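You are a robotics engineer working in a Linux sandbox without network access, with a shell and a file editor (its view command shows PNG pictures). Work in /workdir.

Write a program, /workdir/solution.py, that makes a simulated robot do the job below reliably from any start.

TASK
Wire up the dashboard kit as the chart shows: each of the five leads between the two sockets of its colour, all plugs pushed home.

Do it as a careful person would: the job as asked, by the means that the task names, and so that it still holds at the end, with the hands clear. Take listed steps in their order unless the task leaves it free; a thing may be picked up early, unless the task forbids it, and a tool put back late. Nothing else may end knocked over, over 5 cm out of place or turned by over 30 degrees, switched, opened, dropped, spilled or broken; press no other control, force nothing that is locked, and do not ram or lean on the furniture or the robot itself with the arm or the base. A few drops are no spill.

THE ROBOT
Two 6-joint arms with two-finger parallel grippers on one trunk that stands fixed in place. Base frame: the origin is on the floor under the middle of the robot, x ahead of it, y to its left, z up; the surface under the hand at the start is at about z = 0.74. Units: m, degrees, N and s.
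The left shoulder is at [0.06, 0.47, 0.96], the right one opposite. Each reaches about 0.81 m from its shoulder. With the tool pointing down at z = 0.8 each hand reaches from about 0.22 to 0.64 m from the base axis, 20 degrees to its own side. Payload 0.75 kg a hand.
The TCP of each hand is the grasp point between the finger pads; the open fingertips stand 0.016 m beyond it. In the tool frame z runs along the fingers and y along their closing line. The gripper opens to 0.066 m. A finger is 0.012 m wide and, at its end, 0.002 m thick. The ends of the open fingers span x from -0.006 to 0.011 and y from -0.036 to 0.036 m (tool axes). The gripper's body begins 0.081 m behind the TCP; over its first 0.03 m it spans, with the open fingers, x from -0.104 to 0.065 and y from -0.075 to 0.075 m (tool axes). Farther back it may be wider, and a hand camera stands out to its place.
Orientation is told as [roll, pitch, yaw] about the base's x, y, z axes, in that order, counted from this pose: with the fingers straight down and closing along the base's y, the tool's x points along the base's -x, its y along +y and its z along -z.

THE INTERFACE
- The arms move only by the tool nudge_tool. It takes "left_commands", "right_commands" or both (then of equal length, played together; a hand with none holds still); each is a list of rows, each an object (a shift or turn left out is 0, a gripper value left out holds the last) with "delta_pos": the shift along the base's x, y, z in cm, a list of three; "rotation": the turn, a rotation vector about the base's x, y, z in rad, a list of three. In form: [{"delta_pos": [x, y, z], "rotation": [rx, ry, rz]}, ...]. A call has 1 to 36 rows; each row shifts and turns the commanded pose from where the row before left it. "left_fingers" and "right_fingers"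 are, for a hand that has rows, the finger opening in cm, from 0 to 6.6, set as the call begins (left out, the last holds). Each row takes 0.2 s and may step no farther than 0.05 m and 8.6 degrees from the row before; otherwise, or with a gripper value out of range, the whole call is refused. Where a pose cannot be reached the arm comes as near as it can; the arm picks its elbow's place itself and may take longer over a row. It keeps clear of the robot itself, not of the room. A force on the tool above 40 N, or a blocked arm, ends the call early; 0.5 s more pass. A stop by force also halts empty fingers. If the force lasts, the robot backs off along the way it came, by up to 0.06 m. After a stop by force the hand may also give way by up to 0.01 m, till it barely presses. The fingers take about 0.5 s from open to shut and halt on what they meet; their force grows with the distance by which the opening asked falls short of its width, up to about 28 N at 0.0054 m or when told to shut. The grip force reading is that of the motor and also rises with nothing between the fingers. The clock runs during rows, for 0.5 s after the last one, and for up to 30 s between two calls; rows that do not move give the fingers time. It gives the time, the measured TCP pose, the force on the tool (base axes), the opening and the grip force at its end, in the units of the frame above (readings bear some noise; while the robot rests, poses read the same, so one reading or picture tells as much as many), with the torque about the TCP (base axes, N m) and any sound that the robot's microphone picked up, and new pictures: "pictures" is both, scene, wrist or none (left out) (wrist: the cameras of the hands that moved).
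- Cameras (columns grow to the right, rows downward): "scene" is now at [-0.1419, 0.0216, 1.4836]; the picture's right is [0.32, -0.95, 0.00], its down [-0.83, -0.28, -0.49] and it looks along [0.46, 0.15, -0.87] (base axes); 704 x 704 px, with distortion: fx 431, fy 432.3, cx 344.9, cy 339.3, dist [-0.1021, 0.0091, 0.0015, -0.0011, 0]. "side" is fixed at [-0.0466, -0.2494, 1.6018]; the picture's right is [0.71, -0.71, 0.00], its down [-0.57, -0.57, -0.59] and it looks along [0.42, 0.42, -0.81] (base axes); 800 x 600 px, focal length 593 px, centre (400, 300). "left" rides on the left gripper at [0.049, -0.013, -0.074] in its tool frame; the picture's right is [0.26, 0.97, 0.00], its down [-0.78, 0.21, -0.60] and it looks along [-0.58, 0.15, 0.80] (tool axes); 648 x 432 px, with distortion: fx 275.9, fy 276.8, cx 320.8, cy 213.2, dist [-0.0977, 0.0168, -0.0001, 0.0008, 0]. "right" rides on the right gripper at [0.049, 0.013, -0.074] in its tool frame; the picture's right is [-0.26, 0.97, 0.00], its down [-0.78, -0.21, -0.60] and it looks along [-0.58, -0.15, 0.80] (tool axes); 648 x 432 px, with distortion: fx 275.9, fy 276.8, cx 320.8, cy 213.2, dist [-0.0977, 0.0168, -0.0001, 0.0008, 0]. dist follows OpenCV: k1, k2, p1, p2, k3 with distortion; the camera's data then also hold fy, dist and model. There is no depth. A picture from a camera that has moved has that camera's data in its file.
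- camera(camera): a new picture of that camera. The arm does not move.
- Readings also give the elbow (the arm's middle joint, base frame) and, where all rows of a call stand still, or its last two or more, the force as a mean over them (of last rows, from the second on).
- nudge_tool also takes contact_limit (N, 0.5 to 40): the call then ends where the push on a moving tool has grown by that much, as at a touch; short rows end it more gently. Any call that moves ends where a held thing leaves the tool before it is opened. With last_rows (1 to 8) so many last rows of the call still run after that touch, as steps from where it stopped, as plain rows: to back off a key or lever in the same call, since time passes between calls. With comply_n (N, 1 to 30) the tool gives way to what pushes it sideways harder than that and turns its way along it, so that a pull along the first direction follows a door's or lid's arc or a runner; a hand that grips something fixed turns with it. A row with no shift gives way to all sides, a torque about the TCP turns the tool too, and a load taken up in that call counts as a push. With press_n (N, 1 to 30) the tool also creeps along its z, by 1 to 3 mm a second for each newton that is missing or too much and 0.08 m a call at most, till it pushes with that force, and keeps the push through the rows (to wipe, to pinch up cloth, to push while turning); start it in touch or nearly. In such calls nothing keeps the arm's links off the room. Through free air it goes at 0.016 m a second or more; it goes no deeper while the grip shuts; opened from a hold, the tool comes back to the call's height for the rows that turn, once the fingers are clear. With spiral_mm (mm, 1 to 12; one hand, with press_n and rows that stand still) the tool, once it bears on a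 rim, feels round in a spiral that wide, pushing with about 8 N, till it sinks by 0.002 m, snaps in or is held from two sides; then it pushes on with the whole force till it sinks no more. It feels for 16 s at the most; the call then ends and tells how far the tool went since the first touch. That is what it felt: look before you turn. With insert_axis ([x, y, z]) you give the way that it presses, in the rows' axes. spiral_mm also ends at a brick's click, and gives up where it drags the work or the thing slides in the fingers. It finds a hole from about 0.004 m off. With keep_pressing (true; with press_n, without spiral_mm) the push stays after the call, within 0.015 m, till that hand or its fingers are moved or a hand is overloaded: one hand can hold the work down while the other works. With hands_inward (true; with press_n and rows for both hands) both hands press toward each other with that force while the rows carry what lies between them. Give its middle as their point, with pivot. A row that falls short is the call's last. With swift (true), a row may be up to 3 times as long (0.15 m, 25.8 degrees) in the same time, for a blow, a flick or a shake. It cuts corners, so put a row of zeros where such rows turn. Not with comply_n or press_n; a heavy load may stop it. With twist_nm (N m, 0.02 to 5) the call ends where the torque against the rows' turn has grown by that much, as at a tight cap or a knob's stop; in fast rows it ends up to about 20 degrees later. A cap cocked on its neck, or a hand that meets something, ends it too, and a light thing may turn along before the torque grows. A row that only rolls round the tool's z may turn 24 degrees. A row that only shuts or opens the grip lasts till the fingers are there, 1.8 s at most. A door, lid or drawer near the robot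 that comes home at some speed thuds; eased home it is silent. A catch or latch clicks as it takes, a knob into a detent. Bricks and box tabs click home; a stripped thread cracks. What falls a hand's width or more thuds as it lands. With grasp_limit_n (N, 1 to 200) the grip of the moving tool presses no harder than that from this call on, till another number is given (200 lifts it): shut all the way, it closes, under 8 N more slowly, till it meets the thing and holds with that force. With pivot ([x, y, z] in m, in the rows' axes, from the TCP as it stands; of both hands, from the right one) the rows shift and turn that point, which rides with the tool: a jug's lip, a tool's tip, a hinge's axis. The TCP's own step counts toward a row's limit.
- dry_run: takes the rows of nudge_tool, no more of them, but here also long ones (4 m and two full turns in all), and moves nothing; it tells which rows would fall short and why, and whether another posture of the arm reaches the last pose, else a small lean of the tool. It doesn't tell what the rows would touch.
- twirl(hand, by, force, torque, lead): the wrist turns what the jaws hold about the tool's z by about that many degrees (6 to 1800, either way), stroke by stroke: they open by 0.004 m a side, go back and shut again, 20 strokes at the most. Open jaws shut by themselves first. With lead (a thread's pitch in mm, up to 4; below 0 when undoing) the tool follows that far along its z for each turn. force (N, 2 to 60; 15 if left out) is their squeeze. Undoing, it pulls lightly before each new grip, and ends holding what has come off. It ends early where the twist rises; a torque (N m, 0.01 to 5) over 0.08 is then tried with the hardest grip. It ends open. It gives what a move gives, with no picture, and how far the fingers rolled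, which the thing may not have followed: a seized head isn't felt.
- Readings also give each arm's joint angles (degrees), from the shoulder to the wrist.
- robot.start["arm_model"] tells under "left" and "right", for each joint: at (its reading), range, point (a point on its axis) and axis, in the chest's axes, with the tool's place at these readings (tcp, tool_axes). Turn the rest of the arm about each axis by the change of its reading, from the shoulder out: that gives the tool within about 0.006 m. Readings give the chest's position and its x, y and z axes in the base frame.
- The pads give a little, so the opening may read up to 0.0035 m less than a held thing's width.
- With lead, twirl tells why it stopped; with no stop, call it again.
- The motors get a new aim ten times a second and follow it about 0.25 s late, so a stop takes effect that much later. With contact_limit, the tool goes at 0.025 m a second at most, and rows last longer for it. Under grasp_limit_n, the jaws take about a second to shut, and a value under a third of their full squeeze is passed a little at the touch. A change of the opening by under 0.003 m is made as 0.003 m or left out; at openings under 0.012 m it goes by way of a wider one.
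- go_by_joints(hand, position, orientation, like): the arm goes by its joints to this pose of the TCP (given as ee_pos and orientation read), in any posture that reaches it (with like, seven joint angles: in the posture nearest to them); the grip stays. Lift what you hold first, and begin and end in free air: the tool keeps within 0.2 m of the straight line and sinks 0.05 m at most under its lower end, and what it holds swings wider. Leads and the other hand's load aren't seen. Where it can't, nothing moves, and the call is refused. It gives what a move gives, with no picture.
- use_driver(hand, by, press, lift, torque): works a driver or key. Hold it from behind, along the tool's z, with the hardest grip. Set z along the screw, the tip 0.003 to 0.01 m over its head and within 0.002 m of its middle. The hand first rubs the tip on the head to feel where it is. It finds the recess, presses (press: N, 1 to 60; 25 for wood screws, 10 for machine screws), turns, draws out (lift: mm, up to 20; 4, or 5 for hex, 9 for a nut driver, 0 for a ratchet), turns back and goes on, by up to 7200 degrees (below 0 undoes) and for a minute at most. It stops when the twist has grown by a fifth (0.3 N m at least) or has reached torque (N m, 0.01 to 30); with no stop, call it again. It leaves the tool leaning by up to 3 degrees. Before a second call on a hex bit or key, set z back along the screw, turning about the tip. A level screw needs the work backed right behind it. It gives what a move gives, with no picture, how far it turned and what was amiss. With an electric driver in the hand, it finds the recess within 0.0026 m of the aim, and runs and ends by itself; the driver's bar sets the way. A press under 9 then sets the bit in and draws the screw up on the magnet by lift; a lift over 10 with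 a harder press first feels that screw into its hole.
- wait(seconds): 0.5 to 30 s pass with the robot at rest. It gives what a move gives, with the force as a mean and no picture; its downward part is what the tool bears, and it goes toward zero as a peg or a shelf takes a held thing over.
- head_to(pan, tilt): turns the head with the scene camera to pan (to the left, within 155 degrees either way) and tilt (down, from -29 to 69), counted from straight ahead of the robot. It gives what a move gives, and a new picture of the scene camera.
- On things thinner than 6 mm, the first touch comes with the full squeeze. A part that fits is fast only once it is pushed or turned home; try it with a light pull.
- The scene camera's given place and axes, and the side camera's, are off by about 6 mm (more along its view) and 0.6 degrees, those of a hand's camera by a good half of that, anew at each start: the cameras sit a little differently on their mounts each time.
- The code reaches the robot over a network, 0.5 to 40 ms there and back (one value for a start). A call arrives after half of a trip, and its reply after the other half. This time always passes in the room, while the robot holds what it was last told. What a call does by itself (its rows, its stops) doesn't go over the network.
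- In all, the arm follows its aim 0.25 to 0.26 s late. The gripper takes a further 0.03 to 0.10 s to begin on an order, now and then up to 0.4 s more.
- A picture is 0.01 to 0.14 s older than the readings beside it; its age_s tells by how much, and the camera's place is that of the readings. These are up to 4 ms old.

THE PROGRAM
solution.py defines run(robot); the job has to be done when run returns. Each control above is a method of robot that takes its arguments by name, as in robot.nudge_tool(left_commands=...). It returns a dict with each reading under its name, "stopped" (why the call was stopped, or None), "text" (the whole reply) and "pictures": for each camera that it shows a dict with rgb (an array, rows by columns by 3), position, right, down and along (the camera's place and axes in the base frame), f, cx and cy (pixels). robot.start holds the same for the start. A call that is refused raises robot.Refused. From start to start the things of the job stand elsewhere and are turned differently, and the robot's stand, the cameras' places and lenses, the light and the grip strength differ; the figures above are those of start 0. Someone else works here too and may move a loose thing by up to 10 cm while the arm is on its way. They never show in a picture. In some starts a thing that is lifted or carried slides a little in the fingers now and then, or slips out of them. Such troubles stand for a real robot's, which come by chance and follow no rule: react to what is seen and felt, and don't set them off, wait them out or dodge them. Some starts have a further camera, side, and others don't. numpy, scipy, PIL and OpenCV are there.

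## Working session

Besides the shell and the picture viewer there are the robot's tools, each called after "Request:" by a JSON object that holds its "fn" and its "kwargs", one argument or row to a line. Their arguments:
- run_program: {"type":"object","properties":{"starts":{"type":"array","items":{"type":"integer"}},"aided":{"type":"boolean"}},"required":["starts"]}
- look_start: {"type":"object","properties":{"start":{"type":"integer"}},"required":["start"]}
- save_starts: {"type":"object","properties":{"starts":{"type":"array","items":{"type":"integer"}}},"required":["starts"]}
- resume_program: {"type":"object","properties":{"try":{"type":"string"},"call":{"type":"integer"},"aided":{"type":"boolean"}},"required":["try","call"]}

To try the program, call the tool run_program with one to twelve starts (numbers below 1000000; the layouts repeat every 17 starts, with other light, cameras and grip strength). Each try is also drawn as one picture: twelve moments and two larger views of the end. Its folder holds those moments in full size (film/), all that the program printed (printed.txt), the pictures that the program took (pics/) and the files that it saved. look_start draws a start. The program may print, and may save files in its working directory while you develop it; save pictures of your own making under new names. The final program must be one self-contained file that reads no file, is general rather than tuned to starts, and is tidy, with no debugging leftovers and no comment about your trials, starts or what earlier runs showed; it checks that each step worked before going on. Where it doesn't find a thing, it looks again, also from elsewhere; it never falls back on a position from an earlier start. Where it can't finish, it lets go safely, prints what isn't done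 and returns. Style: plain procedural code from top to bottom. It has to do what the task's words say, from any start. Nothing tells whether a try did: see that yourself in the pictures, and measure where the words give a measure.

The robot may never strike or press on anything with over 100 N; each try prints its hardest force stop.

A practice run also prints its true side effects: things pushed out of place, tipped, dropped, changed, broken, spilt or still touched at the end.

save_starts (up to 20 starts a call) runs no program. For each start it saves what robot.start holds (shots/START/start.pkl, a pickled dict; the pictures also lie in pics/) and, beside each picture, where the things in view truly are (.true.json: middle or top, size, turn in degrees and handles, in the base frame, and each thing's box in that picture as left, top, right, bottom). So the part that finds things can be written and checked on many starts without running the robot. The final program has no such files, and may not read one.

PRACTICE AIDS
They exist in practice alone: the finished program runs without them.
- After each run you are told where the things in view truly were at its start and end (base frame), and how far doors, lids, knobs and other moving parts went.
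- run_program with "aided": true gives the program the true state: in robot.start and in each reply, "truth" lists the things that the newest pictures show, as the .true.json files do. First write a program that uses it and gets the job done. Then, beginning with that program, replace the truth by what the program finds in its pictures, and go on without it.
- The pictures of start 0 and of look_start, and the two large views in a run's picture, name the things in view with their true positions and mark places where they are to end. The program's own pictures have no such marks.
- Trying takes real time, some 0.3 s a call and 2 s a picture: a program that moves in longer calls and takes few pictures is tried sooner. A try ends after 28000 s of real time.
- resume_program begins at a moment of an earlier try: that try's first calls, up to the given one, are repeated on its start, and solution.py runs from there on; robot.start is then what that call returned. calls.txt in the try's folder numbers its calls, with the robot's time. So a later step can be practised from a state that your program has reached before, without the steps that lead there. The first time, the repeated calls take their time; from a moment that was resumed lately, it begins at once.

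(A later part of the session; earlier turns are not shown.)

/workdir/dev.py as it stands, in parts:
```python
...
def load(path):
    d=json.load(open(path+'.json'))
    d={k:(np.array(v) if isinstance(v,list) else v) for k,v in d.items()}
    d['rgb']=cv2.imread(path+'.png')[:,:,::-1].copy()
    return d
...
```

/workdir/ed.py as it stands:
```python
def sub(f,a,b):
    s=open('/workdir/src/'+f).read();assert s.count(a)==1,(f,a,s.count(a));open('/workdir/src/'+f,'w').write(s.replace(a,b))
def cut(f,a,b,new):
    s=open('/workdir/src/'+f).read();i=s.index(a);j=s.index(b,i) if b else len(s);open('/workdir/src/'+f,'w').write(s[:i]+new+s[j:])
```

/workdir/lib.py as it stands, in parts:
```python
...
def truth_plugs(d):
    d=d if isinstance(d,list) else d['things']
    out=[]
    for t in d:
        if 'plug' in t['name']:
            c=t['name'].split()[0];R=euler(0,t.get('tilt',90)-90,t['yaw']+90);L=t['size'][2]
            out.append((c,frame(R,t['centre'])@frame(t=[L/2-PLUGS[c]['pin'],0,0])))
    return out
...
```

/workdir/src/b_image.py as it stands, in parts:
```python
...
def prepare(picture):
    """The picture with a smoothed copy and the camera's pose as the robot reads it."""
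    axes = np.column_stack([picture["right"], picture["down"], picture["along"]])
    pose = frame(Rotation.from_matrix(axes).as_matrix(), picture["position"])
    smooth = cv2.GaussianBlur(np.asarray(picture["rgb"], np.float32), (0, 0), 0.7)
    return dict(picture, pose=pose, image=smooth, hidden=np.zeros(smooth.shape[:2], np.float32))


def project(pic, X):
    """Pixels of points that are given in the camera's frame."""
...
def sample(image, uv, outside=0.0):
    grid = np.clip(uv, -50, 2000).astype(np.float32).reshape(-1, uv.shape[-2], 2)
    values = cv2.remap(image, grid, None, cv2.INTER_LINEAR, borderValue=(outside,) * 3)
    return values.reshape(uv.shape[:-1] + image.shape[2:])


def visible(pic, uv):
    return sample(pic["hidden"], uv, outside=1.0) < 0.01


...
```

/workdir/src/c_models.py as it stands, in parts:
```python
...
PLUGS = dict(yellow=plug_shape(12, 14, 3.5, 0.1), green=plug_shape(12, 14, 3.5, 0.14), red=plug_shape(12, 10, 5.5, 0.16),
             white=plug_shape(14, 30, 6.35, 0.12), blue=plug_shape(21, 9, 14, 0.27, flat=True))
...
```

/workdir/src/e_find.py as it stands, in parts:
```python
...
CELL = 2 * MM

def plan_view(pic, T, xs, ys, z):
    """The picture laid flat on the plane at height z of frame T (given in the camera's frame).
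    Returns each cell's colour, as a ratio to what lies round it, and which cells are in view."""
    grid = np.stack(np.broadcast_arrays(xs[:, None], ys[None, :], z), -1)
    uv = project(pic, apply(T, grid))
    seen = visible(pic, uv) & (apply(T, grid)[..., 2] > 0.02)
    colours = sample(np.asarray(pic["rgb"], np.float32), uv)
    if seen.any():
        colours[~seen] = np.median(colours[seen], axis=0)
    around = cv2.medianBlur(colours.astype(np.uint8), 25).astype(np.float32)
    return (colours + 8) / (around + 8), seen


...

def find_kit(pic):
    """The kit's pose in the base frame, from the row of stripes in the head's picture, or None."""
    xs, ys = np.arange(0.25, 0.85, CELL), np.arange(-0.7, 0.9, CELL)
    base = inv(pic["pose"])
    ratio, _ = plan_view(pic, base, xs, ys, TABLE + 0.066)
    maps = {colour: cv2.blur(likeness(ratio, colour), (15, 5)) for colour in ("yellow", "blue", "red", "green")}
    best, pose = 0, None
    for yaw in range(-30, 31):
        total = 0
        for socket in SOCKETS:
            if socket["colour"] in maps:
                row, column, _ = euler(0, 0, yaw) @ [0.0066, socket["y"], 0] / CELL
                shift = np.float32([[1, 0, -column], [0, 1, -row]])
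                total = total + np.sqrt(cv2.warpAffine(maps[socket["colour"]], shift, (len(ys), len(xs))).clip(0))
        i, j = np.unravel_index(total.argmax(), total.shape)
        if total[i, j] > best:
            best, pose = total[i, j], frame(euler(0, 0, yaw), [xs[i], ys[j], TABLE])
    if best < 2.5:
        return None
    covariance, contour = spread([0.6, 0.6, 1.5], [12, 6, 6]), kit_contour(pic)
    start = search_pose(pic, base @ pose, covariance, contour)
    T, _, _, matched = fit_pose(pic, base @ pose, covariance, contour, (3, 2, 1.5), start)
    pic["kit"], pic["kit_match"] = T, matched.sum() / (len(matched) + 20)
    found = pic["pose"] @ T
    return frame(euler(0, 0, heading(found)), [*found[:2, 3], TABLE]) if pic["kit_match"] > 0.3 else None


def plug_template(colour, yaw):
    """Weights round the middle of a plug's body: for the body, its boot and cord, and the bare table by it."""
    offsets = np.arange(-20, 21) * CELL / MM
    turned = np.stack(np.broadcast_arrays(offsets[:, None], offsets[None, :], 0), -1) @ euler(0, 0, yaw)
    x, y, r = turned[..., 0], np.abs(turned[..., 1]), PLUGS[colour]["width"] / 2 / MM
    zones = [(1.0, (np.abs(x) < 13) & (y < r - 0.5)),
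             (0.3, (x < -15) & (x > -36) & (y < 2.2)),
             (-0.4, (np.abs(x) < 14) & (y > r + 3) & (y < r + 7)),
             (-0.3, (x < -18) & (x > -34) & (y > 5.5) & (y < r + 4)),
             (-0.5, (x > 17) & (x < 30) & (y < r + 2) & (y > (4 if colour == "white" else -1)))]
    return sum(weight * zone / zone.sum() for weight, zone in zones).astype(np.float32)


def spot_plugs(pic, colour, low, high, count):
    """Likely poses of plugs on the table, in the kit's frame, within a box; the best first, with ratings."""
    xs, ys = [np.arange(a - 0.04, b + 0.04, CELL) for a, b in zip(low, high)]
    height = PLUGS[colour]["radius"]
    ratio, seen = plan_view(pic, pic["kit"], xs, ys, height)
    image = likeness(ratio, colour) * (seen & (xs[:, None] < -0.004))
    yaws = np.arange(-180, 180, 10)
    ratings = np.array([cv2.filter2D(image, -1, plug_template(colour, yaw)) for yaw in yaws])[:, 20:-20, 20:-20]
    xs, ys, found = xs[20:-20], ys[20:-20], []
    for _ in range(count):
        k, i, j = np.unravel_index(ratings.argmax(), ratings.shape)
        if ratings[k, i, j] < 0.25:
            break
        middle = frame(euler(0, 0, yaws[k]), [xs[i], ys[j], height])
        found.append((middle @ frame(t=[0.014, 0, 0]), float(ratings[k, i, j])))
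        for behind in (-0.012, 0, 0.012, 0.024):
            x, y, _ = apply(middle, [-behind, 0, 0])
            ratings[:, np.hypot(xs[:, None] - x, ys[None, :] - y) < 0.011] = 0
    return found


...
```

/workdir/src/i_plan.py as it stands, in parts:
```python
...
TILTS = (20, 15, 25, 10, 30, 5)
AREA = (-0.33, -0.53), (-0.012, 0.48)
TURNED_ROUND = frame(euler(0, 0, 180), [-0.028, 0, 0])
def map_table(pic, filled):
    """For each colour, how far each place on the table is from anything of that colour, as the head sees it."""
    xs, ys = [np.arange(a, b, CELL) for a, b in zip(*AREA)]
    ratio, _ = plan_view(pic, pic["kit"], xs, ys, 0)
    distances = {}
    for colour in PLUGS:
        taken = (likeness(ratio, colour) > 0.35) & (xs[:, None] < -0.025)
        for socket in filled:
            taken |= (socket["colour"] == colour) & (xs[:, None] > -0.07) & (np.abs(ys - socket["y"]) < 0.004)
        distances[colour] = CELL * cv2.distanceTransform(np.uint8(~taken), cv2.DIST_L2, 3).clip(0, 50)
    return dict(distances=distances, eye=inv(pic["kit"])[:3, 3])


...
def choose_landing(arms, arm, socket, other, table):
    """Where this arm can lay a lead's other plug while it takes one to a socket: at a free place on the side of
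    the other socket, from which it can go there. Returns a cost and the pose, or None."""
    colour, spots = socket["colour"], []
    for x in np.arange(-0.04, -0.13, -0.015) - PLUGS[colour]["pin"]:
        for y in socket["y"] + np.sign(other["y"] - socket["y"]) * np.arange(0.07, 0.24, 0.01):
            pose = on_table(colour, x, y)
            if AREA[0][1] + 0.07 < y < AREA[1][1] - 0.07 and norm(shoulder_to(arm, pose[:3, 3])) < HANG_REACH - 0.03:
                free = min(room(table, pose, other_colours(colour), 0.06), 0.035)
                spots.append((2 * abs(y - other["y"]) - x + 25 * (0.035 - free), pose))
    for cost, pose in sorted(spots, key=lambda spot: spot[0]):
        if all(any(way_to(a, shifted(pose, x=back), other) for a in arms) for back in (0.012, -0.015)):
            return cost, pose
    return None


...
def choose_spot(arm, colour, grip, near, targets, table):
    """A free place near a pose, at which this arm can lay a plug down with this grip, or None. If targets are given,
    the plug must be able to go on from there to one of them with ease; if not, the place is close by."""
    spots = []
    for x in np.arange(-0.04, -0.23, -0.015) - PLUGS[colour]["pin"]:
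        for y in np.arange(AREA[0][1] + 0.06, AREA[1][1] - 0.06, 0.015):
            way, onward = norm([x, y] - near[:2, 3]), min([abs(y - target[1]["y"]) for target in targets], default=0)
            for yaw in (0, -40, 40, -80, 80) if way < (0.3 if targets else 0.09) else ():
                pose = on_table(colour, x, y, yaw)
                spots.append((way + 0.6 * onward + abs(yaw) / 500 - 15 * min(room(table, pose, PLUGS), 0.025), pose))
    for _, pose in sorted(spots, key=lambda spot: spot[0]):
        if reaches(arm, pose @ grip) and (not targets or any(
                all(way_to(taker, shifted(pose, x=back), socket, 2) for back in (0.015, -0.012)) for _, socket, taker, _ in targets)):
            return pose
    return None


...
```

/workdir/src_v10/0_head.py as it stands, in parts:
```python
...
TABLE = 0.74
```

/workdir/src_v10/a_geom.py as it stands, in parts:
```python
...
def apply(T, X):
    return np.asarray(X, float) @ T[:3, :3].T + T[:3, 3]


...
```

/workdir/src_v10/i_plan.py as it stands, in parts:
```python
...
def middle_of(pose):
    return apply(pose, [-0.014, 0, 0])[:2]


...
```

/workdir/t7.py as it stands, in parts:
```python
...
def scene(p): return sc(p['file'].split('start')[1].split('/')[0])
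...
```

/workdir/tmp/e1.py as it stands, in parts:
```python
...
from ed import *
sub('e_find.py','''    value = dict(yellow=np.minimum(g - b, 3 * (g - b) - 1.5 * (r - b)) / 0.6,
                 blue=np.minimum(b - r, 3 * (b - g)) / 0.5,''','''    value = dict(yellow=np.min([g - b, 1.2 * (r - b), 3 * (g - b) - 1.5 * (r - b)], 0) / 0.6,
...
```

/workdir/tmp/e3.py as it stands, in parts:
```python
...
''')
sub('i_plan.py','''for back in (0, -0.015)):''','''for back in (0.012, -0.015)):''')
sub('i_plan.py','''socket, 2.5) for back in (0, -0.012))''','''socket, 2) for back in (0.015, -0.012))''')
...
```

View /workdir/tmp/k_scene.png

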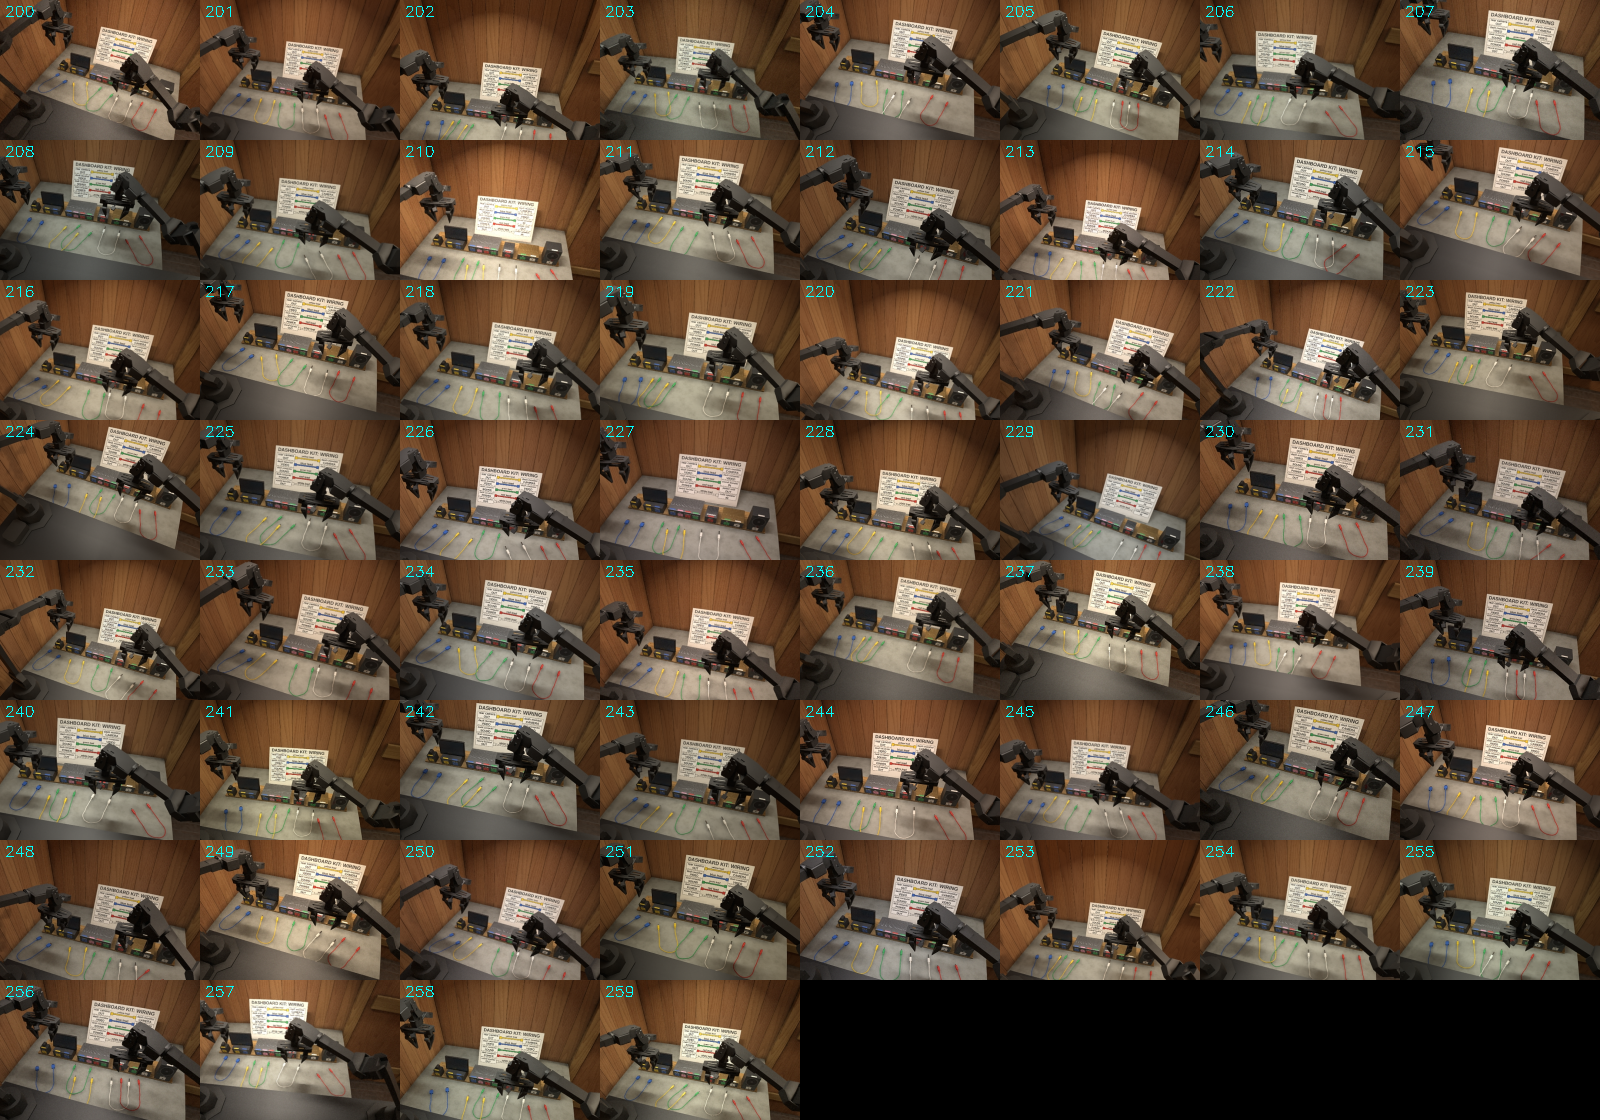

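View /workdir/tmp/k_right.png

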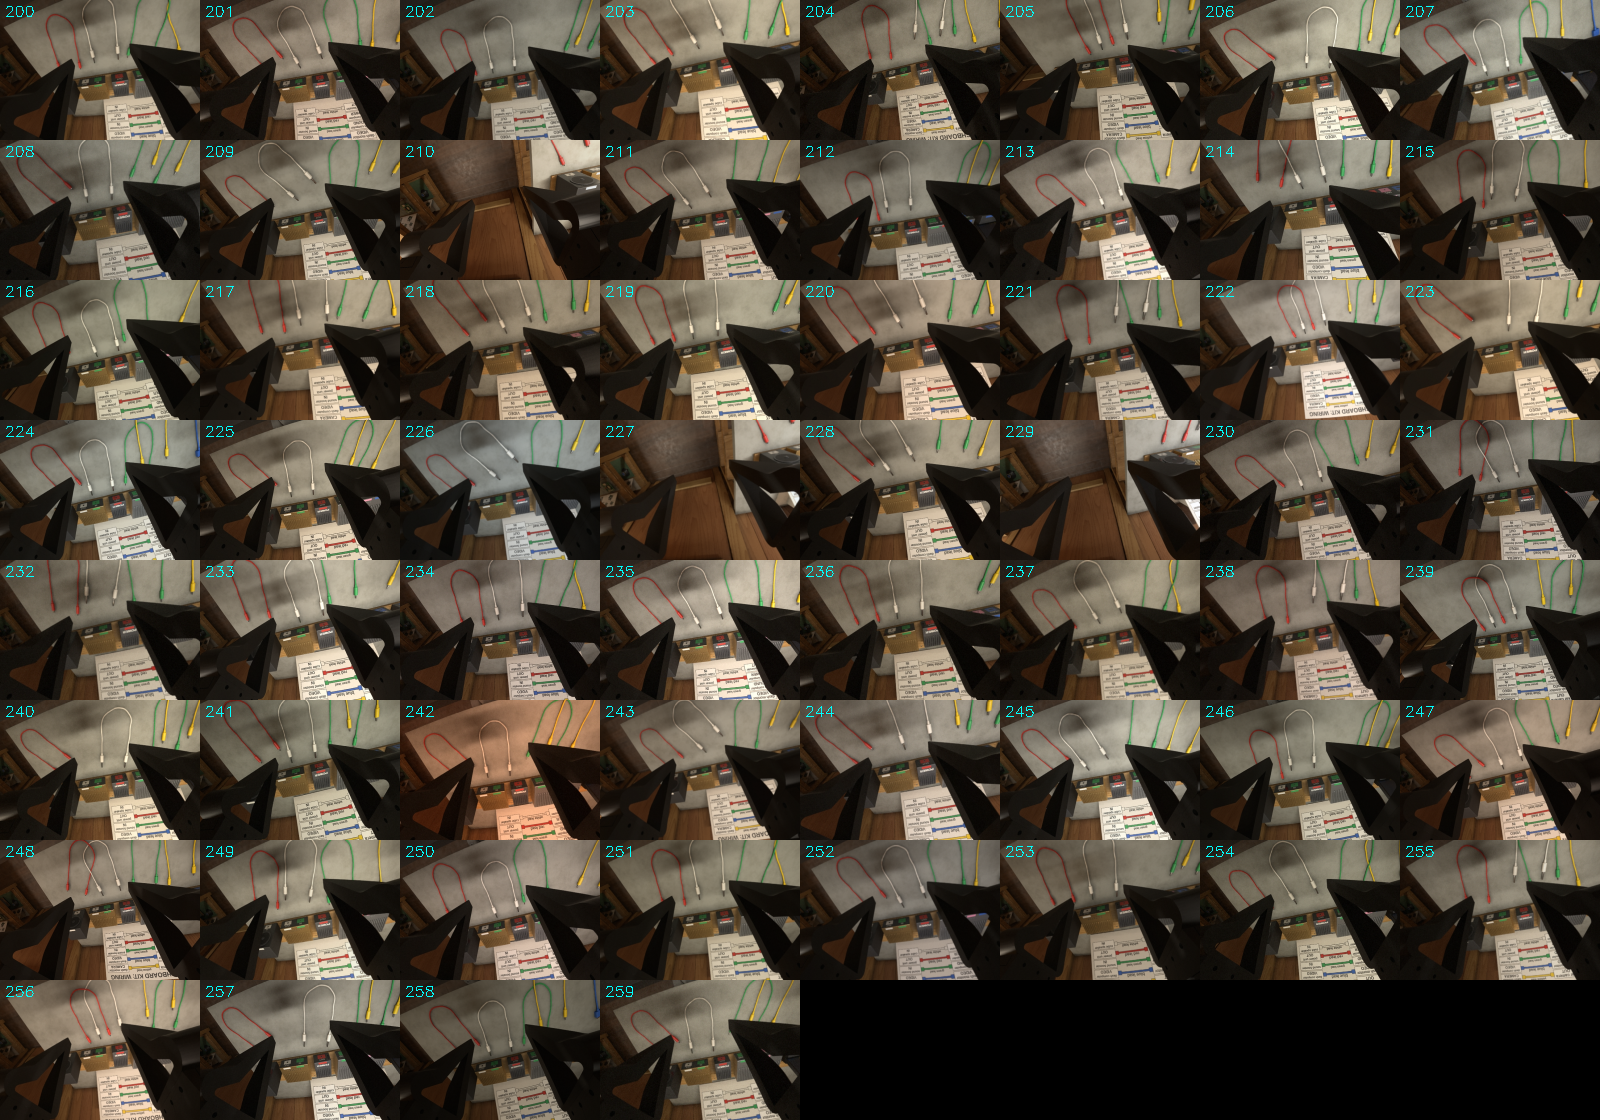

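```bash
cd /workdir && cp -r src src_v13 && cat > tmp/e4.py <<'EOF'
import sys;sys.path.insert(0,'/workdir')
from ed import *
cut('e_find.py','def plan_view(','def find_kit(','''def plan_view(pic, T, xs, ys, z, wanted=True):
    """The picture laid flat on the plane at height z of frame T (given in the camera's frame). For each cell that is
    wanted and in view: its colour as a ratio to what lies round it, and the ratio at which the camera saturates."""
    grid = np.stack(np.broadcast_arrays(xs[:, None], ys[None, :], z), -1)
    uv = project(pic, apply(T, grid))
    seen = visible(pic, uv) & (apply(T, grid)[..., 2] > 0.02) & wanted
    colours = sample(np.asarray(pic["rgb"], np.float32), uv)
    if seen.any():
        colours[~seen] = np.median(colours[seen], axis=0)
    around = cv2.medianBlur(colours.astype(np.uint8), 25).astype(np.float32)
    return dict(ratio=(colours + 8) / (around + 8), top=263 / (around + 8), seen=seen)


def likeness(view, colour):
    """How much each cell of a plan view shows this colour: about 1 on a plug's body."""
    headroom = 0.8 * (view["top"] - 1)
    usual = np.clip(headroom.max(-1, keepdims=True), 0.1, 0.3)
    lighter = (view["ratio"] - 1 + np.maximum(np.minimum(usual, headroom.max(-1, keepdims=True)) - headroom, 0)) / usual
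    r, g, b = np.moveaxis(view["ratio"], -1, 0)
    value = dict(yellow=np.min([g - b, 1.2 * (r - b), 3 * (g - b) - 1.5 * (r - b)], 0) / 0.6,
                 blue=np.min([b - r, 3 * (b - g), 2 * (1.1 - r)], 0) / 0.5,
                 red=np.minimum(r - g, 2 * (r - g) - 1.2 * (r - b)) / 0.55,
                 green=np.minimum(g - r, 3 * (g - b)) / 0.4,
                 white=lighter.min(-1) * (np.ptp(view["ratio"], axis=-1) < 0.4))[colour]
    return np.float32(np.clip(value, 0, 1.3) * view["seen"])


''')
sub('e_find.py','''    ratio, _ = plan_view(pic, base, xs, ys, TABLE + 0.066)
    maps = {colour: cv2.blur(likeness(ratio, colour), (15, 5))''','''    view = plan_view(pic, base, xs, ys, TABLE + 0.066)
    maps = {colour: cv2.blur(likeness(view, colour), (15, 5))''')
sub('e_find.py','''    ratio, seen = plan_view(pic, pic["kit"], xs, ys, height)
    image = likeness(ratio, colour) * (seen & (xs[:, None] < -0.004))
''','''    wanted = (xs[:, None] > low[0] - 0.005) & (xs[:, None] < -0.006) & (ys > low[1] - 0.015) & (ys < high[1] + 0.015)
    image = likeness(plan_view(pic, pic["kit"], xs, ys, height, wanted), colour)
''')
sub('i_plan.py','''    ratio, _ = plan_view(pic, pic["kit"], xs, ys, 0)
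''','''    view = plan_view(pic, pic["kit"], xs, ys, 0)
''')
sub('i_plan.py','''likeness(ratio, colour) > 0.35''','''likeness(view, colour) > 0.35''')
sub('i_plan.py','''AREA = (-0.33, -0.53), (-0.012, 0.48)''','''AREA = (-0.265, -0.505), (-0.012, 0.455)''')
sub('i_plan.py','''if AREA[0][1] + 0.07 < y < AREA[1][1] - 0.07 and''','''if AREA[0][1] + 0.05 < y < AREA[1][1] - 0.05 and''')
sub('i_plan.py','''np.arange(AREA[0][1] + 0.06, AREA[1][1] - 0.06, 0.015)''','''np.arange(AREA[0][1] + 0.05, AREA[1][1] - 0.05, 0.015)''')
sub('i_plan.py','''np.arange(-0.04, -0.23, -0.015) - PLUGS''','''np.arange(-0.04, -0.19, -0.015) - PLUGS''')
EOF
python tmp/e4.py; cat > tmp/ev.py <<'EOF'
from lib import *
exec(open('src/z_main.py').read())
gain=np.array(eval(sys.argv[1]),float)*np.ones(3);step=int(sys.argv[2]) if len(sys.argv)>2 else 1
res={c:[] for c in PLUGS};fp={c:[] for c in PLUGS};km=[];lev=[]
for s in sorted(map(int,os.listdir('shots')))[::step]:
    f=glob.glob(f'shots/{s}/pics/*scene.png')[0][:-4]
    p=dev.load(f);p['rgb']=np.clip(p['rgb']*gain,0,255).astype(np.uint8)
    pic=prepare(p);k=find_kit(pic)
    if k is None: print(s,'no kit',pic.get('kit_match'));continue
    km.append(pic['kit_match'])
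    if norm(k[:2,3]-[.498,.2])>.03: print(s,'kit at',k[:2,3])
    T=truth_plugs(json.load(open(f+'.true.json')))
    v=plan_view(pic,pic['kit'],np.arange(-.2,-.03,CELL),np.arange(-.3,.3,CELL),0);lev.append(np.percentile(263/v['top']-8,90,axis=(0,1)))
    for c in PLUGS:
        tr=[middle_of(t)[:2]-[.498,.2] for cc,t in T if cc==c]
        for pose,r in spot_plugs(pic,c,*AREA,4):
            d=min([norm(middle_of(pose)[:2]-t) for t in tr],default=1)
            (res if d<.012 else fp)[c].append((round(r,2),s,*(middle_of(pose)[:2]*1000).round().astype(int).tolist()))
print('gain',gain,'kit',np.sort(km)[:4],'level',np.min(lev,0),np.max(lev,0))
for c in PLUGS: print(c,len(res[c]),'lowest',sorted(res[c])[:4],'\n     false',sorted(fp[c])[::-1][:4])
EOF
(./py tmp/ev.py 1 > tmp/a.txt & ./py tmp/ev.py 1.35 > tmp/b.txt; wait); cat tmp/a.txt tmp/b.txt
```

```text
gain [1. 1. 1.] kit [0.44 0.44 0.45 0.46] level [141. 133. 117.] [232. 216. 186.]
yellow 154 lowest [(0.7, 4, -101, 95), (0.71, 213, -117, 77), (0.74, 210, -105, -9), (0.75, 4, -137, 1)] 
     false [(0.76, 246, -257, 125), (0.75, 212, -257, 125), (0.73, 240, -257, 51), (0.72, 2, -255, 49)]
green 154 lowest [(1.13, 4, -67, 11), (1.15, 200, -87, -85), (1.15, 208, -111, -79), (1.17, 4, -111, -79)] 
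     false [(0.7, 252, -131, 27), (0.69, 2, -103, 13), (0.68, 239, -83, 123), (0.67, 240, -103, 13)]
red 154 lowest [(0.82, 208, -121, -319), (0.89, 257, -73, -415), (0.9, 11, -81, -315), (0.9, 210, -95, -331)] 
     false [(0.57, 246, -75, -275), (0.56, 256, -81, -279), (0.56, 231, -161, -379), (0.56, 212, -75, -275)]
white 154 lowest [(1.05, 4, -67, -161), (1.09, 217, -107, -227), (1.1, 213, -71, -197), (1.17, 257, -85, -193)] 
     false [(1.04, 239, -43, -101), (0.88, 214, -153, -265), (0.83, 252, -129, -231), (0.82, 243, -137, -247)]
blue 249 lowest [(0.65, 204, -141, 333), (0.67, 1, -91, 261), (0.67, 201, -119, 259), (0.67, 222, -91, 261)] 
     false [(0.89, 214, -87, 307), (0.88, 227, -111, 361), (0.87, 251, -49, 377), (0.87, 10, -51, 401)]
gain [1.35 1.35 1.35] kit [0.42 0.44 0.44 0.45] level [190. 179. 157.] [255. 255. 251.]
yellow 154 lowest [(0.4, 210, -109, -11), (0.4, 213, -123, 75), (0.4, 257, -127, 49), (0.46, 4, -141, 1)] 
     false [(0.77, 246, -257, 125), (0.77, 212, -257, 125), (0.74, 2, -255, 49), (0.73, 240, -257, 49)]
green 154 lowest [(1.08, 4, -67, 9), (1.08, 210, -83, 33), (1.12, 4, -111, -79), (1.16, 200, -87, -85)] 
     false [(0.71, 252, -131, 27), (0.7, 2, -103, 13), (0.69, 240, -103, 13), (0.69, 239, -83, 123)]
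red 154 lowest [(0.68, 210, -99, -331), (0.74, 210, -47, -417), (0.76, 213, -85, -279), (0.78, 238, -69, -275)] 
     false [(0.57, 246, -75, -275), (0.57, 212, -75, -275), (0.56, 214, -257, -241), (0.55, 255, -131, -363)]
white 153 lowest [(0.7, 210, -91, -205), (0.94, 257, -63, -97), (1.01, 217, -109, -227), (1.07, 249, -137, -257)] 
     false [(1.04, 239, -43, -101), (0.89, 214, -147, -263), (0.81, 243, -137, -247), (0.81, 214, -193, -271)]
blue 252 lowest [(0.64, 222, -91, 261), (0.65, 241, -131, 325), (0.67, 1, -91, 261), (0.67, 222, -127, 355)] 
     false [(0.87, 248, -87, 307), (0.87, 240, -53, 247), (0.87, 227, -111, 361), (0.87, 2, -53, 247)]
```

```bash
cd /workdir && cat > tmp/e5.py <<'EOF'
import sys;sys.path.insert(0,'/workdir')
from ed import *
sub('e_find.py','''np.clip(value, 0, 1.3) * view["seen"])''','''np.maximum(value, 0) * view["seen"])''')
sub('e_find.py','''cv2.blur(likeness(view, colour), (15, 5))''','''cv2.blur(likeness(view, colour).clip(0, 1.3), (15, 5))''')
sub('e_find.py','''    zones = [(1.0, (np.abs(x) < 13) & (y < r - 0.5)),
''','''    zones = [(0.4, (np.abs(x) < 13) & (y < r - 3)),
             (0.7, (np.abs(x) < 13) & (y >= r - 3) & (y < r - 0.5)),
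''')
sub('e_find.py','''height, wanted), colour)
''','''height, wanted), colour)
    image /= np.maximum(cv2.dilate(cv2.blur(image, (2, 2)), np.ones((9, 9))), 0.6)
''')
sub('e_find.py','''ys[None, :] - y) < 0.011] = 0''','''ys[None, :] - y) < PLUGS[colour]["width"] - 0.001] = 0''')
EOF
python tmp/e5.py; (./py tmp/ev.py 1 > tmp/a.txt & ./py tmp/ev.py 1.35 > tmp/b.txt; wait); cat tmp/a.txt tmp/b.txt
```

```text
gain [1. 1. 1.] kit [0.44 0.44 0.45 0.46] level [141. 133. 117.] [232. 216. 186.]
yellow 154 lowest [(0.97, 11, -81, 209), (0.97, 12, -59, 231), (0.98, 201, -95, 183), (0.98, 229, -87, 195)] 
     false [(0.96, 8, -257, 125), (0.93, 223, -257, 151), (0.93, 14, -255, 71), (0.91, 243, -253, 221)]
green 154 lowest [(0.96, 12, -83, 1), (0.97, 222, -49, 123), (0.97, 224, -47, 19), (0.97, 250, -83, 1)] 
     false [(0.87, 253, -235, 89), (0.87, 7, -253, 47), (0.86, 245, -257, 47), (0.85, 240, -237, 21)]
red 154 lowest [(0.93, 241, -105, -277), (0.96, 236, -61, -441), (0.97, 204, -99, -371), (0.97, 221, -67, -277)] 
     false [(0.83, 232, -257, -263), (0.82, 214, -257, -241), (0.79, 240, -211, -499), (0.78, 252, -257, -331)]
white 154 lowest [(0.78, 217, -109, -227), (0.82, 203, -123, -143), (0.83, 232, -101, -163), (0.85, 0, -153, -141)] 
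     false [(0.72, 238, -257, -17), (0.72, 220, -263, 53), (0.7, 237, -263, 63), (0.68, 255, -257, -17)]
blue 154 lowest [(0.87, 12, -83, 379), (0.87, 229, -117, 285), (0.88, 12, -133, 293), (0.89, 11, -43, 411)] 
     false [(0.68, 237, -255, 379), (0.68, 236, -255, 223), (0.68, 235, -255, 389), (0.68, 219, -257, 223)]
gain [1.35 1.35 1.35] kit [0.42 0.44 0.44 0.45] level [190. 179. 157.] [255. 255. 251.]
yellow 154 lowest [(0.71, 210, -111, -11), (0.72, 213, -123, 77), (0.75, 257, -127, 49), (0.77, 4, -139, 1)] 
     false [(0.96, 8, -257, 125), (0.94, 223, -253, 149), (0.92, 209, -255, 221), (0.92, 5, -253, 219)]
green 154 lowest [(0.97, 201, -97, 35), (0.97, 216, -77, -99), (0.97, 224, -47, 19), (0.97, 250, -83, 1)] 
     false [(0.88, 253, -237, 89), (0.88, 7, -253, 47), (0.87, 245, -257, 47), (0.86, 228, -257, 47)]
red 154 lowest [(0.98, 218, -127, -283), (0.99, 15, -61, -441), (0.99, 206, -133, -333), (0.99, 236, -63, -439)] 
     false [(0.85, 232, -257, -263), (0.83, 214, -259, -241), (0.81, 247, -193, -435), (0.8, 226, -185, -485)]
white 154 lowest [(0.87, 208, -79, -259), (0.88, 232, -137, -257), (0.89, 217, -109, -227), (0.97, 203, -99, -239)] 
     false [(0.89, 257, -261, 17), (0.89, 220, -263, 57), (0.82, 257, -149, 27), (0.82, 4, -55, 23)]
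blue 154 lowest [(0.87, 12, -83, 377), (0.87, 229, -119, 283), (0.88, 12, -133, 293), (0.89, 11, -43, 411)] 
     false [(0.7, 236, -255, 223), (0.68, 253, -255, 223), (0.68, 237, -257, 377), (0.68, 219, -257, 221)]
```

```bash
cd /workdir && cat > tmp/e6.py <<'EOF'
import sys;sys.path.insert(0,'/workdir')
from ed import *
sub('e_find.py','''    image /= np.maximum(cv2.dilate(cv2.blur(image, (2, 2)), np.ones((9, 9))), 0.6)
''','')
sub('e_find.py','''np.maximum(value, 0) * view["seen"])''','''np.clip(value, 0, 1.8) * view["seen"])''')
sub('e_find.py','''likeness(view, colour).clip(0, 1.3)''','''likeness(view, colour)''')
sub('e_find.py','''    zones = [(0.4, (np.abs(x) < 13) & (y < r - 3)),
             (0.7, (np.abs(x) < 13) & (y >= r - 3) & (y < r - 0.5)),
''','''    zones = [(1.0, (np.abs(x) < 13) & (y < r - 0.5)),
''')
sub('e_find.py','''    image = likeness(plan_view(pic, pic["kit"], xs, ys, height, wanted), colour)
    yaws = np.arange(-180, 180, 10)
    ratings = np.array([cv2.filter2D(image, -1, plug_template(colour, yaw)) for yaw in yaws])[:, 20:-20, 20:-20]
''','''    view = plan_view(pic, pic["kit"], xs, ys, height, wanted)
    image, unseen = likeness(view, colour), np.float32(~view["seen"] & (xs[:, None] < -0.006))
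    yaws = np.arange(-180, 180, 10)
    ratings = np.array([cv2.filter2D(image, -1, weights) + cv2.filter2D(unseen, -1, 0.4 * np.minimum(weights, 0))
                        for weights in (plug_template(colour, yaw) for yaw in yaws)])[:, 20:-20, 20:-20]
''')
EOF
python tmp/e6.py; (./py tmp/ev.py 1 > tmp/a.txt & ./py tmp/ev.py 1.35 > tmp/b.txt; wait); cat tmp/a.txt tmp/b.txt
```

```text
gain [1. 1. 1.] kit [0.44 0.44 0.45 0.46] level [141. 133. 117.] [232. 216. 186.]
yellow 154 lowest [(0.7, 4, -101, 95), (0.7, 213, -117, 77), (0.74, 210, -105, -9), (0.75, 4, -137, 1)] 
     false [(0.73, 239, -175, 81), (0.72, 251, -127, 189), (0.71, 240, -159, 149), (0.7, 239, -155, -17)]
green 154 lowest [(1.13, 4, -67, 11), (1.15, 200, -87, -85), (1.15, 208, -111, -79), (1.17, 4, -111, -79)] 
     false [(0.75, 252, -131, 27), (0.71, 239, -83, 123), (0.71, 230, -135, 27), (0.71, 2, -103, 13)]
red 154 lowest [(0.82, 208, -121, -319), (0.89, 257, -73, -415), (0.9, 11, -81, -315), (0.9, 210, -95, -331)] 
     false [(0.57, 246, -75, -275), (0.56, 256, -81, -279), (0.56, 231, -161, -379), (0.56, 212, -75, -275)]
white 154 lowest [(1.05, 4, -67, -161), (1.11, 213, -71, -197), (1.17, 217, -107, -227), (1.17, 257, -85, -193)] 
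     false [(1.38, 239, -43, -101), (1.12, 214, -153, -265), (1.02, 252, -129, -231), (1.0, 200, -47, -467)]
blue 154 lowest [(1.16, 216, -83, 379), (1.18, 12, -81, 381), (1.21, 229, -71, 373), (1.24, 5, -79, 355)] 
     false [(0.62, 232, -33, 425), (0.59, 212, -83, 357), (0.58, 248, -47, 407), (0.57, 250, -91, 365)]
gain [1.35 1.35 1.35] kit [0.42 0.44 0.44 0.45] level [190. 179. 157.] [255. 255. 251.]
yellow 155 lowest [(0.4, 210, -109, -11), (0.4, 213, -123, 75), (0.4, 257, -127, 49), (0.45, 250, -53, 237)] 
     false [(0.75, 239, -175, 81), (0.74, 251, -127, 189), (0.72, 2, -161, 149), (0.7, 240, -161, 149)]
green 154 lowest [(1.08, 4, -67, 9), (1.08, 210, -83, 33), (1.12, 4, -111, -79), (1.16, 200, -87, -85)] 
     false [(0.76, 252, -131, 27), (0.74, 2, -103, 13), (0.73, 230, -135, 27), (0.72, 239, -83, 123)]
red 154 lowest [(0.68, 210, -99, -331), (0.74, 210, -47, -417), (0.76, 213, -85, -279), (0.78, 238, -69, -275)] 
     false [(0.57, 246, -75, -275), (0.57, 212, -75, -275), (0.55, 255, -131, -363), (0.55, 251, -123, -389)]
white 154 lowest [(0.63, 210, -101, -105), (0.7, 210, -91, -205), (0.94, 257, -63, -97), (1.01, 217, -109, -227)] 
     false [(1.38, 239, -43, -101), (1.14, 214, -147, -263), (1.01, 214, -193, -271), (0.95, 200, -47, -467)]
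blue 154 lowest [(1.19, 216, -83, 379), (1.22, 12, -81, 379), (1.24, 229, -71, 373), (1.27, 233, -81, 379)] 
     false [(0.61, 232, -33, 425), (0.61, 212, -83, 357), (0.6, 250, -91, 365), (0.59, 248, -47, 407)]
```

```bash
cd /workdir && cat >> tmp/ev.py <<'EOF'
for c in PLUGS:
    m=[(round(min(r[0] for r in res[c] if r[1]==s)-max([r[0] for r in fp[c] if r[1]==s],default=0),2),s) for s in set(r[1] for r in res[c])]
    print(c,'margin',sorted(m)[:6])
EOF
cat > tmp/e7.py <<'EOF'
import sys;sys.path.insert(0,'/workdir')
from ed import *
sub('e_find.py','''    r, g, b = np.moveaxis(view["ratio"], -1, 0)
''','''    stretch = 0.4 / np.clip(headroom, 0.12, 0.4)
    r, g, b = np.moveaxis(np.maximum(view["ratio"], 1 + (view["ratio"] - 1) * stretch), -1, 0)
''')
EOF
(./py tmp/ev.py 1 > tmp/a.txt & ./py tmp/ev.py 1.2 > tmp/b.txt; wait); grep -h margin tmp/a.txt tmp/b.txt; python tmp/e7.py; (./py tmp/ev.py 1 > tmp/a.txt & ./py tmp/ev.py 1.2 > tmp/b.txt; wait); cat tmp/a.txt tmp/b.txt
```

```text
yellow margin [(0.24, 210), (0.28, 213), (0.29, 4), (0.32, 257), (0.35, 241), (0.42, 3)]
green margin [(0.62, 200), (0.62, 208), (0.63, 203), (0.64, 4), (0.65, 201), (0.65, 217)]
red margin [(0.41, 208), (0.45, 12), (0.45, 228), (0.46, 10), (0.46, 210), (0.46, 231)]
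white margin [(0.37, 4), (0.44, 217), (0.48, 200), (0.48, 239), (0.5, 237), (0.56, 249)]
blue margin [(0.65, 216), (0.66, 232), (0.7, 250), (0.72, 12), (0.73, 242), (0.73, 246)]
yellow margin [(0.11, 213), (0.14, 257), (0.17, 210), (0.18, 4), (0.26, 7), (0.28, 220)]
green margin [(0.62, 200), (0.63, 208), (0.64, 4), (0.64, 201), (0.64, 203), (0.65, 210)]
red margin [(0.31, 210), (0.41, 213), (0.42, 208), (0.43, 238), (0.45, 200), (0.45, 228)]
white margin [(0.34, 200), (0.45, 239), (0.47, 214), (0.47, 232), (0.47, 257), (0.48, 210)]
blue margin [(0.65, 216), (0.67, 232), (0.71, 250), (0.72, 12), (0.73, 246), (0.74, 233)]
gain [1. 1. 1.] kit [0.44 0.44 0.45 0.46] level [141. 133. 117.] [232. 216. 186.]
yellow 154 lowest [(0.8, 213, -117, 77), (0.82, 4, -101, 95), (0.87, 4, -137, 1), (0.92, 241, -115, -7)] 
     false [(0.73, 239, -175, 81), (0.72, 251, -127, 189), (0.71, 240, -159, 149), (0.7, 239, -155, -17)]
green 154 lowest [(1.15, 200, -87, -85), (1.15, 208, -111, -79), (1.16, 4, -67, 11), (1.18, 203, -63, -51)] 
     false [(0.75, 252, -131, 27), (0.71, 239, -83, 123), (0.71, 230, -135, 27), (0.71, 2, -103, 13)]
red 154 lowest [(0.82, 208, -121, -319), (0.89, 257, -73, -415), (0.9, 11, -81, -315), (0.91, 228, -113, -323)] 
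     false [(0.57, 246, -75, -275), (0.56, 256, -81, -279), (0.56, 231, -161, -379), (0.56, 212, -75, -275)]
white 154 lowest [(1.05, 4, -67, -161), (1.11, 213, -71, -197), (1.17, 217, -107, -227), (1.17, 257, -85, -193)] 
     false [(1.38, 239, -43, -101), (1.12, 214, -153, -265), (1.02, 252, -129, -231), (1.0, 200, -47, -467)]
blue 154 lowest [(1.16, 216, -83, 379), (1.18, 12, -81, 381), (1.21, 229, -71, 373), (1.24, 5, -79, 355)] 
     false [(0.62, 232, -33, 425), (0.59, 212, -83, 357), (0.58, 248, -47, 407), (0.57, 250, -91, 365)]
yellow margin [(0.35, 241), (0.38, 213), (0.4, 4), (0.42, 3), (0.45, 205), (0.47, 201)]
green margin [(0.62, 200), (0.62, 208), (0.63, 203), (0.65, 201), (0.65, 217), (0.65, 236)]
red margin [(0.41, 208), (0.45, 12), (0.45, 228), (0.46, 10), (0.46, 231), (0.46, 241)]
white margin [(0.37, 4), (0.44, 217), (0.48, 200), (0.48, 239), (0.5, 237), (0.56, 249)]
blue margin [(0.65, 216), (0.66, 232), (0.7, 250), (0.72, 12), (0.73, 242), (0.73, 246)]
gain [1.2 1.2 1.2] kit [0.43 0.44 0.45 0.45] level [169. 159. 140.] [255. 255. 223.]
yellow 154 lowest [(0.54, 210, -109, -11), (0.82, 213, -117, 77), (0.92, 257, -125, 49), (1.03, 208, -137, 1)] 
     false [(0.76, 237, -93, 85), (0.76, 214, -79, 57), (0.75, 14, -129, 177), (0.74, 239, -175, 81)]
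green 154 lowest [(1.17, 208, -111, -79), (1.21, 200, -87, -87), (1.21, 229, -45, 143), (1.22, 203, -63, -51)] 
     false [(0.8, 249, -87, -99), (0.76, 252, -131, 27), (0.75, 249, -93, 1), (0.75, 2, -103, 13)]
red 154 lowest [(0.84, 208, -121, -319), (0.92, 228, -113, -323), (0.94, 210, -99, -333), (0.94, 223, -131, -333)] 
     false [(0.63, 249, -153, -393), (0.59, 10, -161, -379), (0.59, 1, -105, -179), (0.58, 256, -81, -279)]
white 154 lowest [(1.08, 217, -107, -227), (1.15, 4, -67, -161), (1.16, 213, -71, -197), (1.18, 247, -71, -197)] 
     false [(1.38, 239, -43, -101), (1.13, 214, -153, -265), (1.0, 214, -191, -271), (0.96, 252, -127, -231)]
blue 154 lowest [(1.18, 216, -83, 379), (1.2, 12, -81, 379), (1.23, 229, -71, 373), (1.26, 233, -81, 379)] 
     false [(0.63, 232, -33, 425), (0.6, 212, -83, 357), (0.59, 248, -47, 407), (0.58, 250, -91, 365)]
yellow margin [(0.05, 210), (0.29, 213), (0.3, 257), (0.46, 200), (0.52, 208), (0.52, 216)]
green margin [(0.62, 219), (0.63, 208), (0.64, 200), (0.64, 236), (0.65, 229), (0.66, 203)]
red margin [(0.42, 208), (0.44, 210), (0.45, 228), (0.46, 231), (0.48, 223), (0.49, 218)]
white margin [(0.34, 200), (0.45, 239), (0.47, 214), (0.47, 232), (0.47, 257), (0.48, 210)]
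blue margin [(0.65, 216), (0.67, 232), (0.71, 250), (0.72, 12), (0.73, 246), (0.74, 233)]
```

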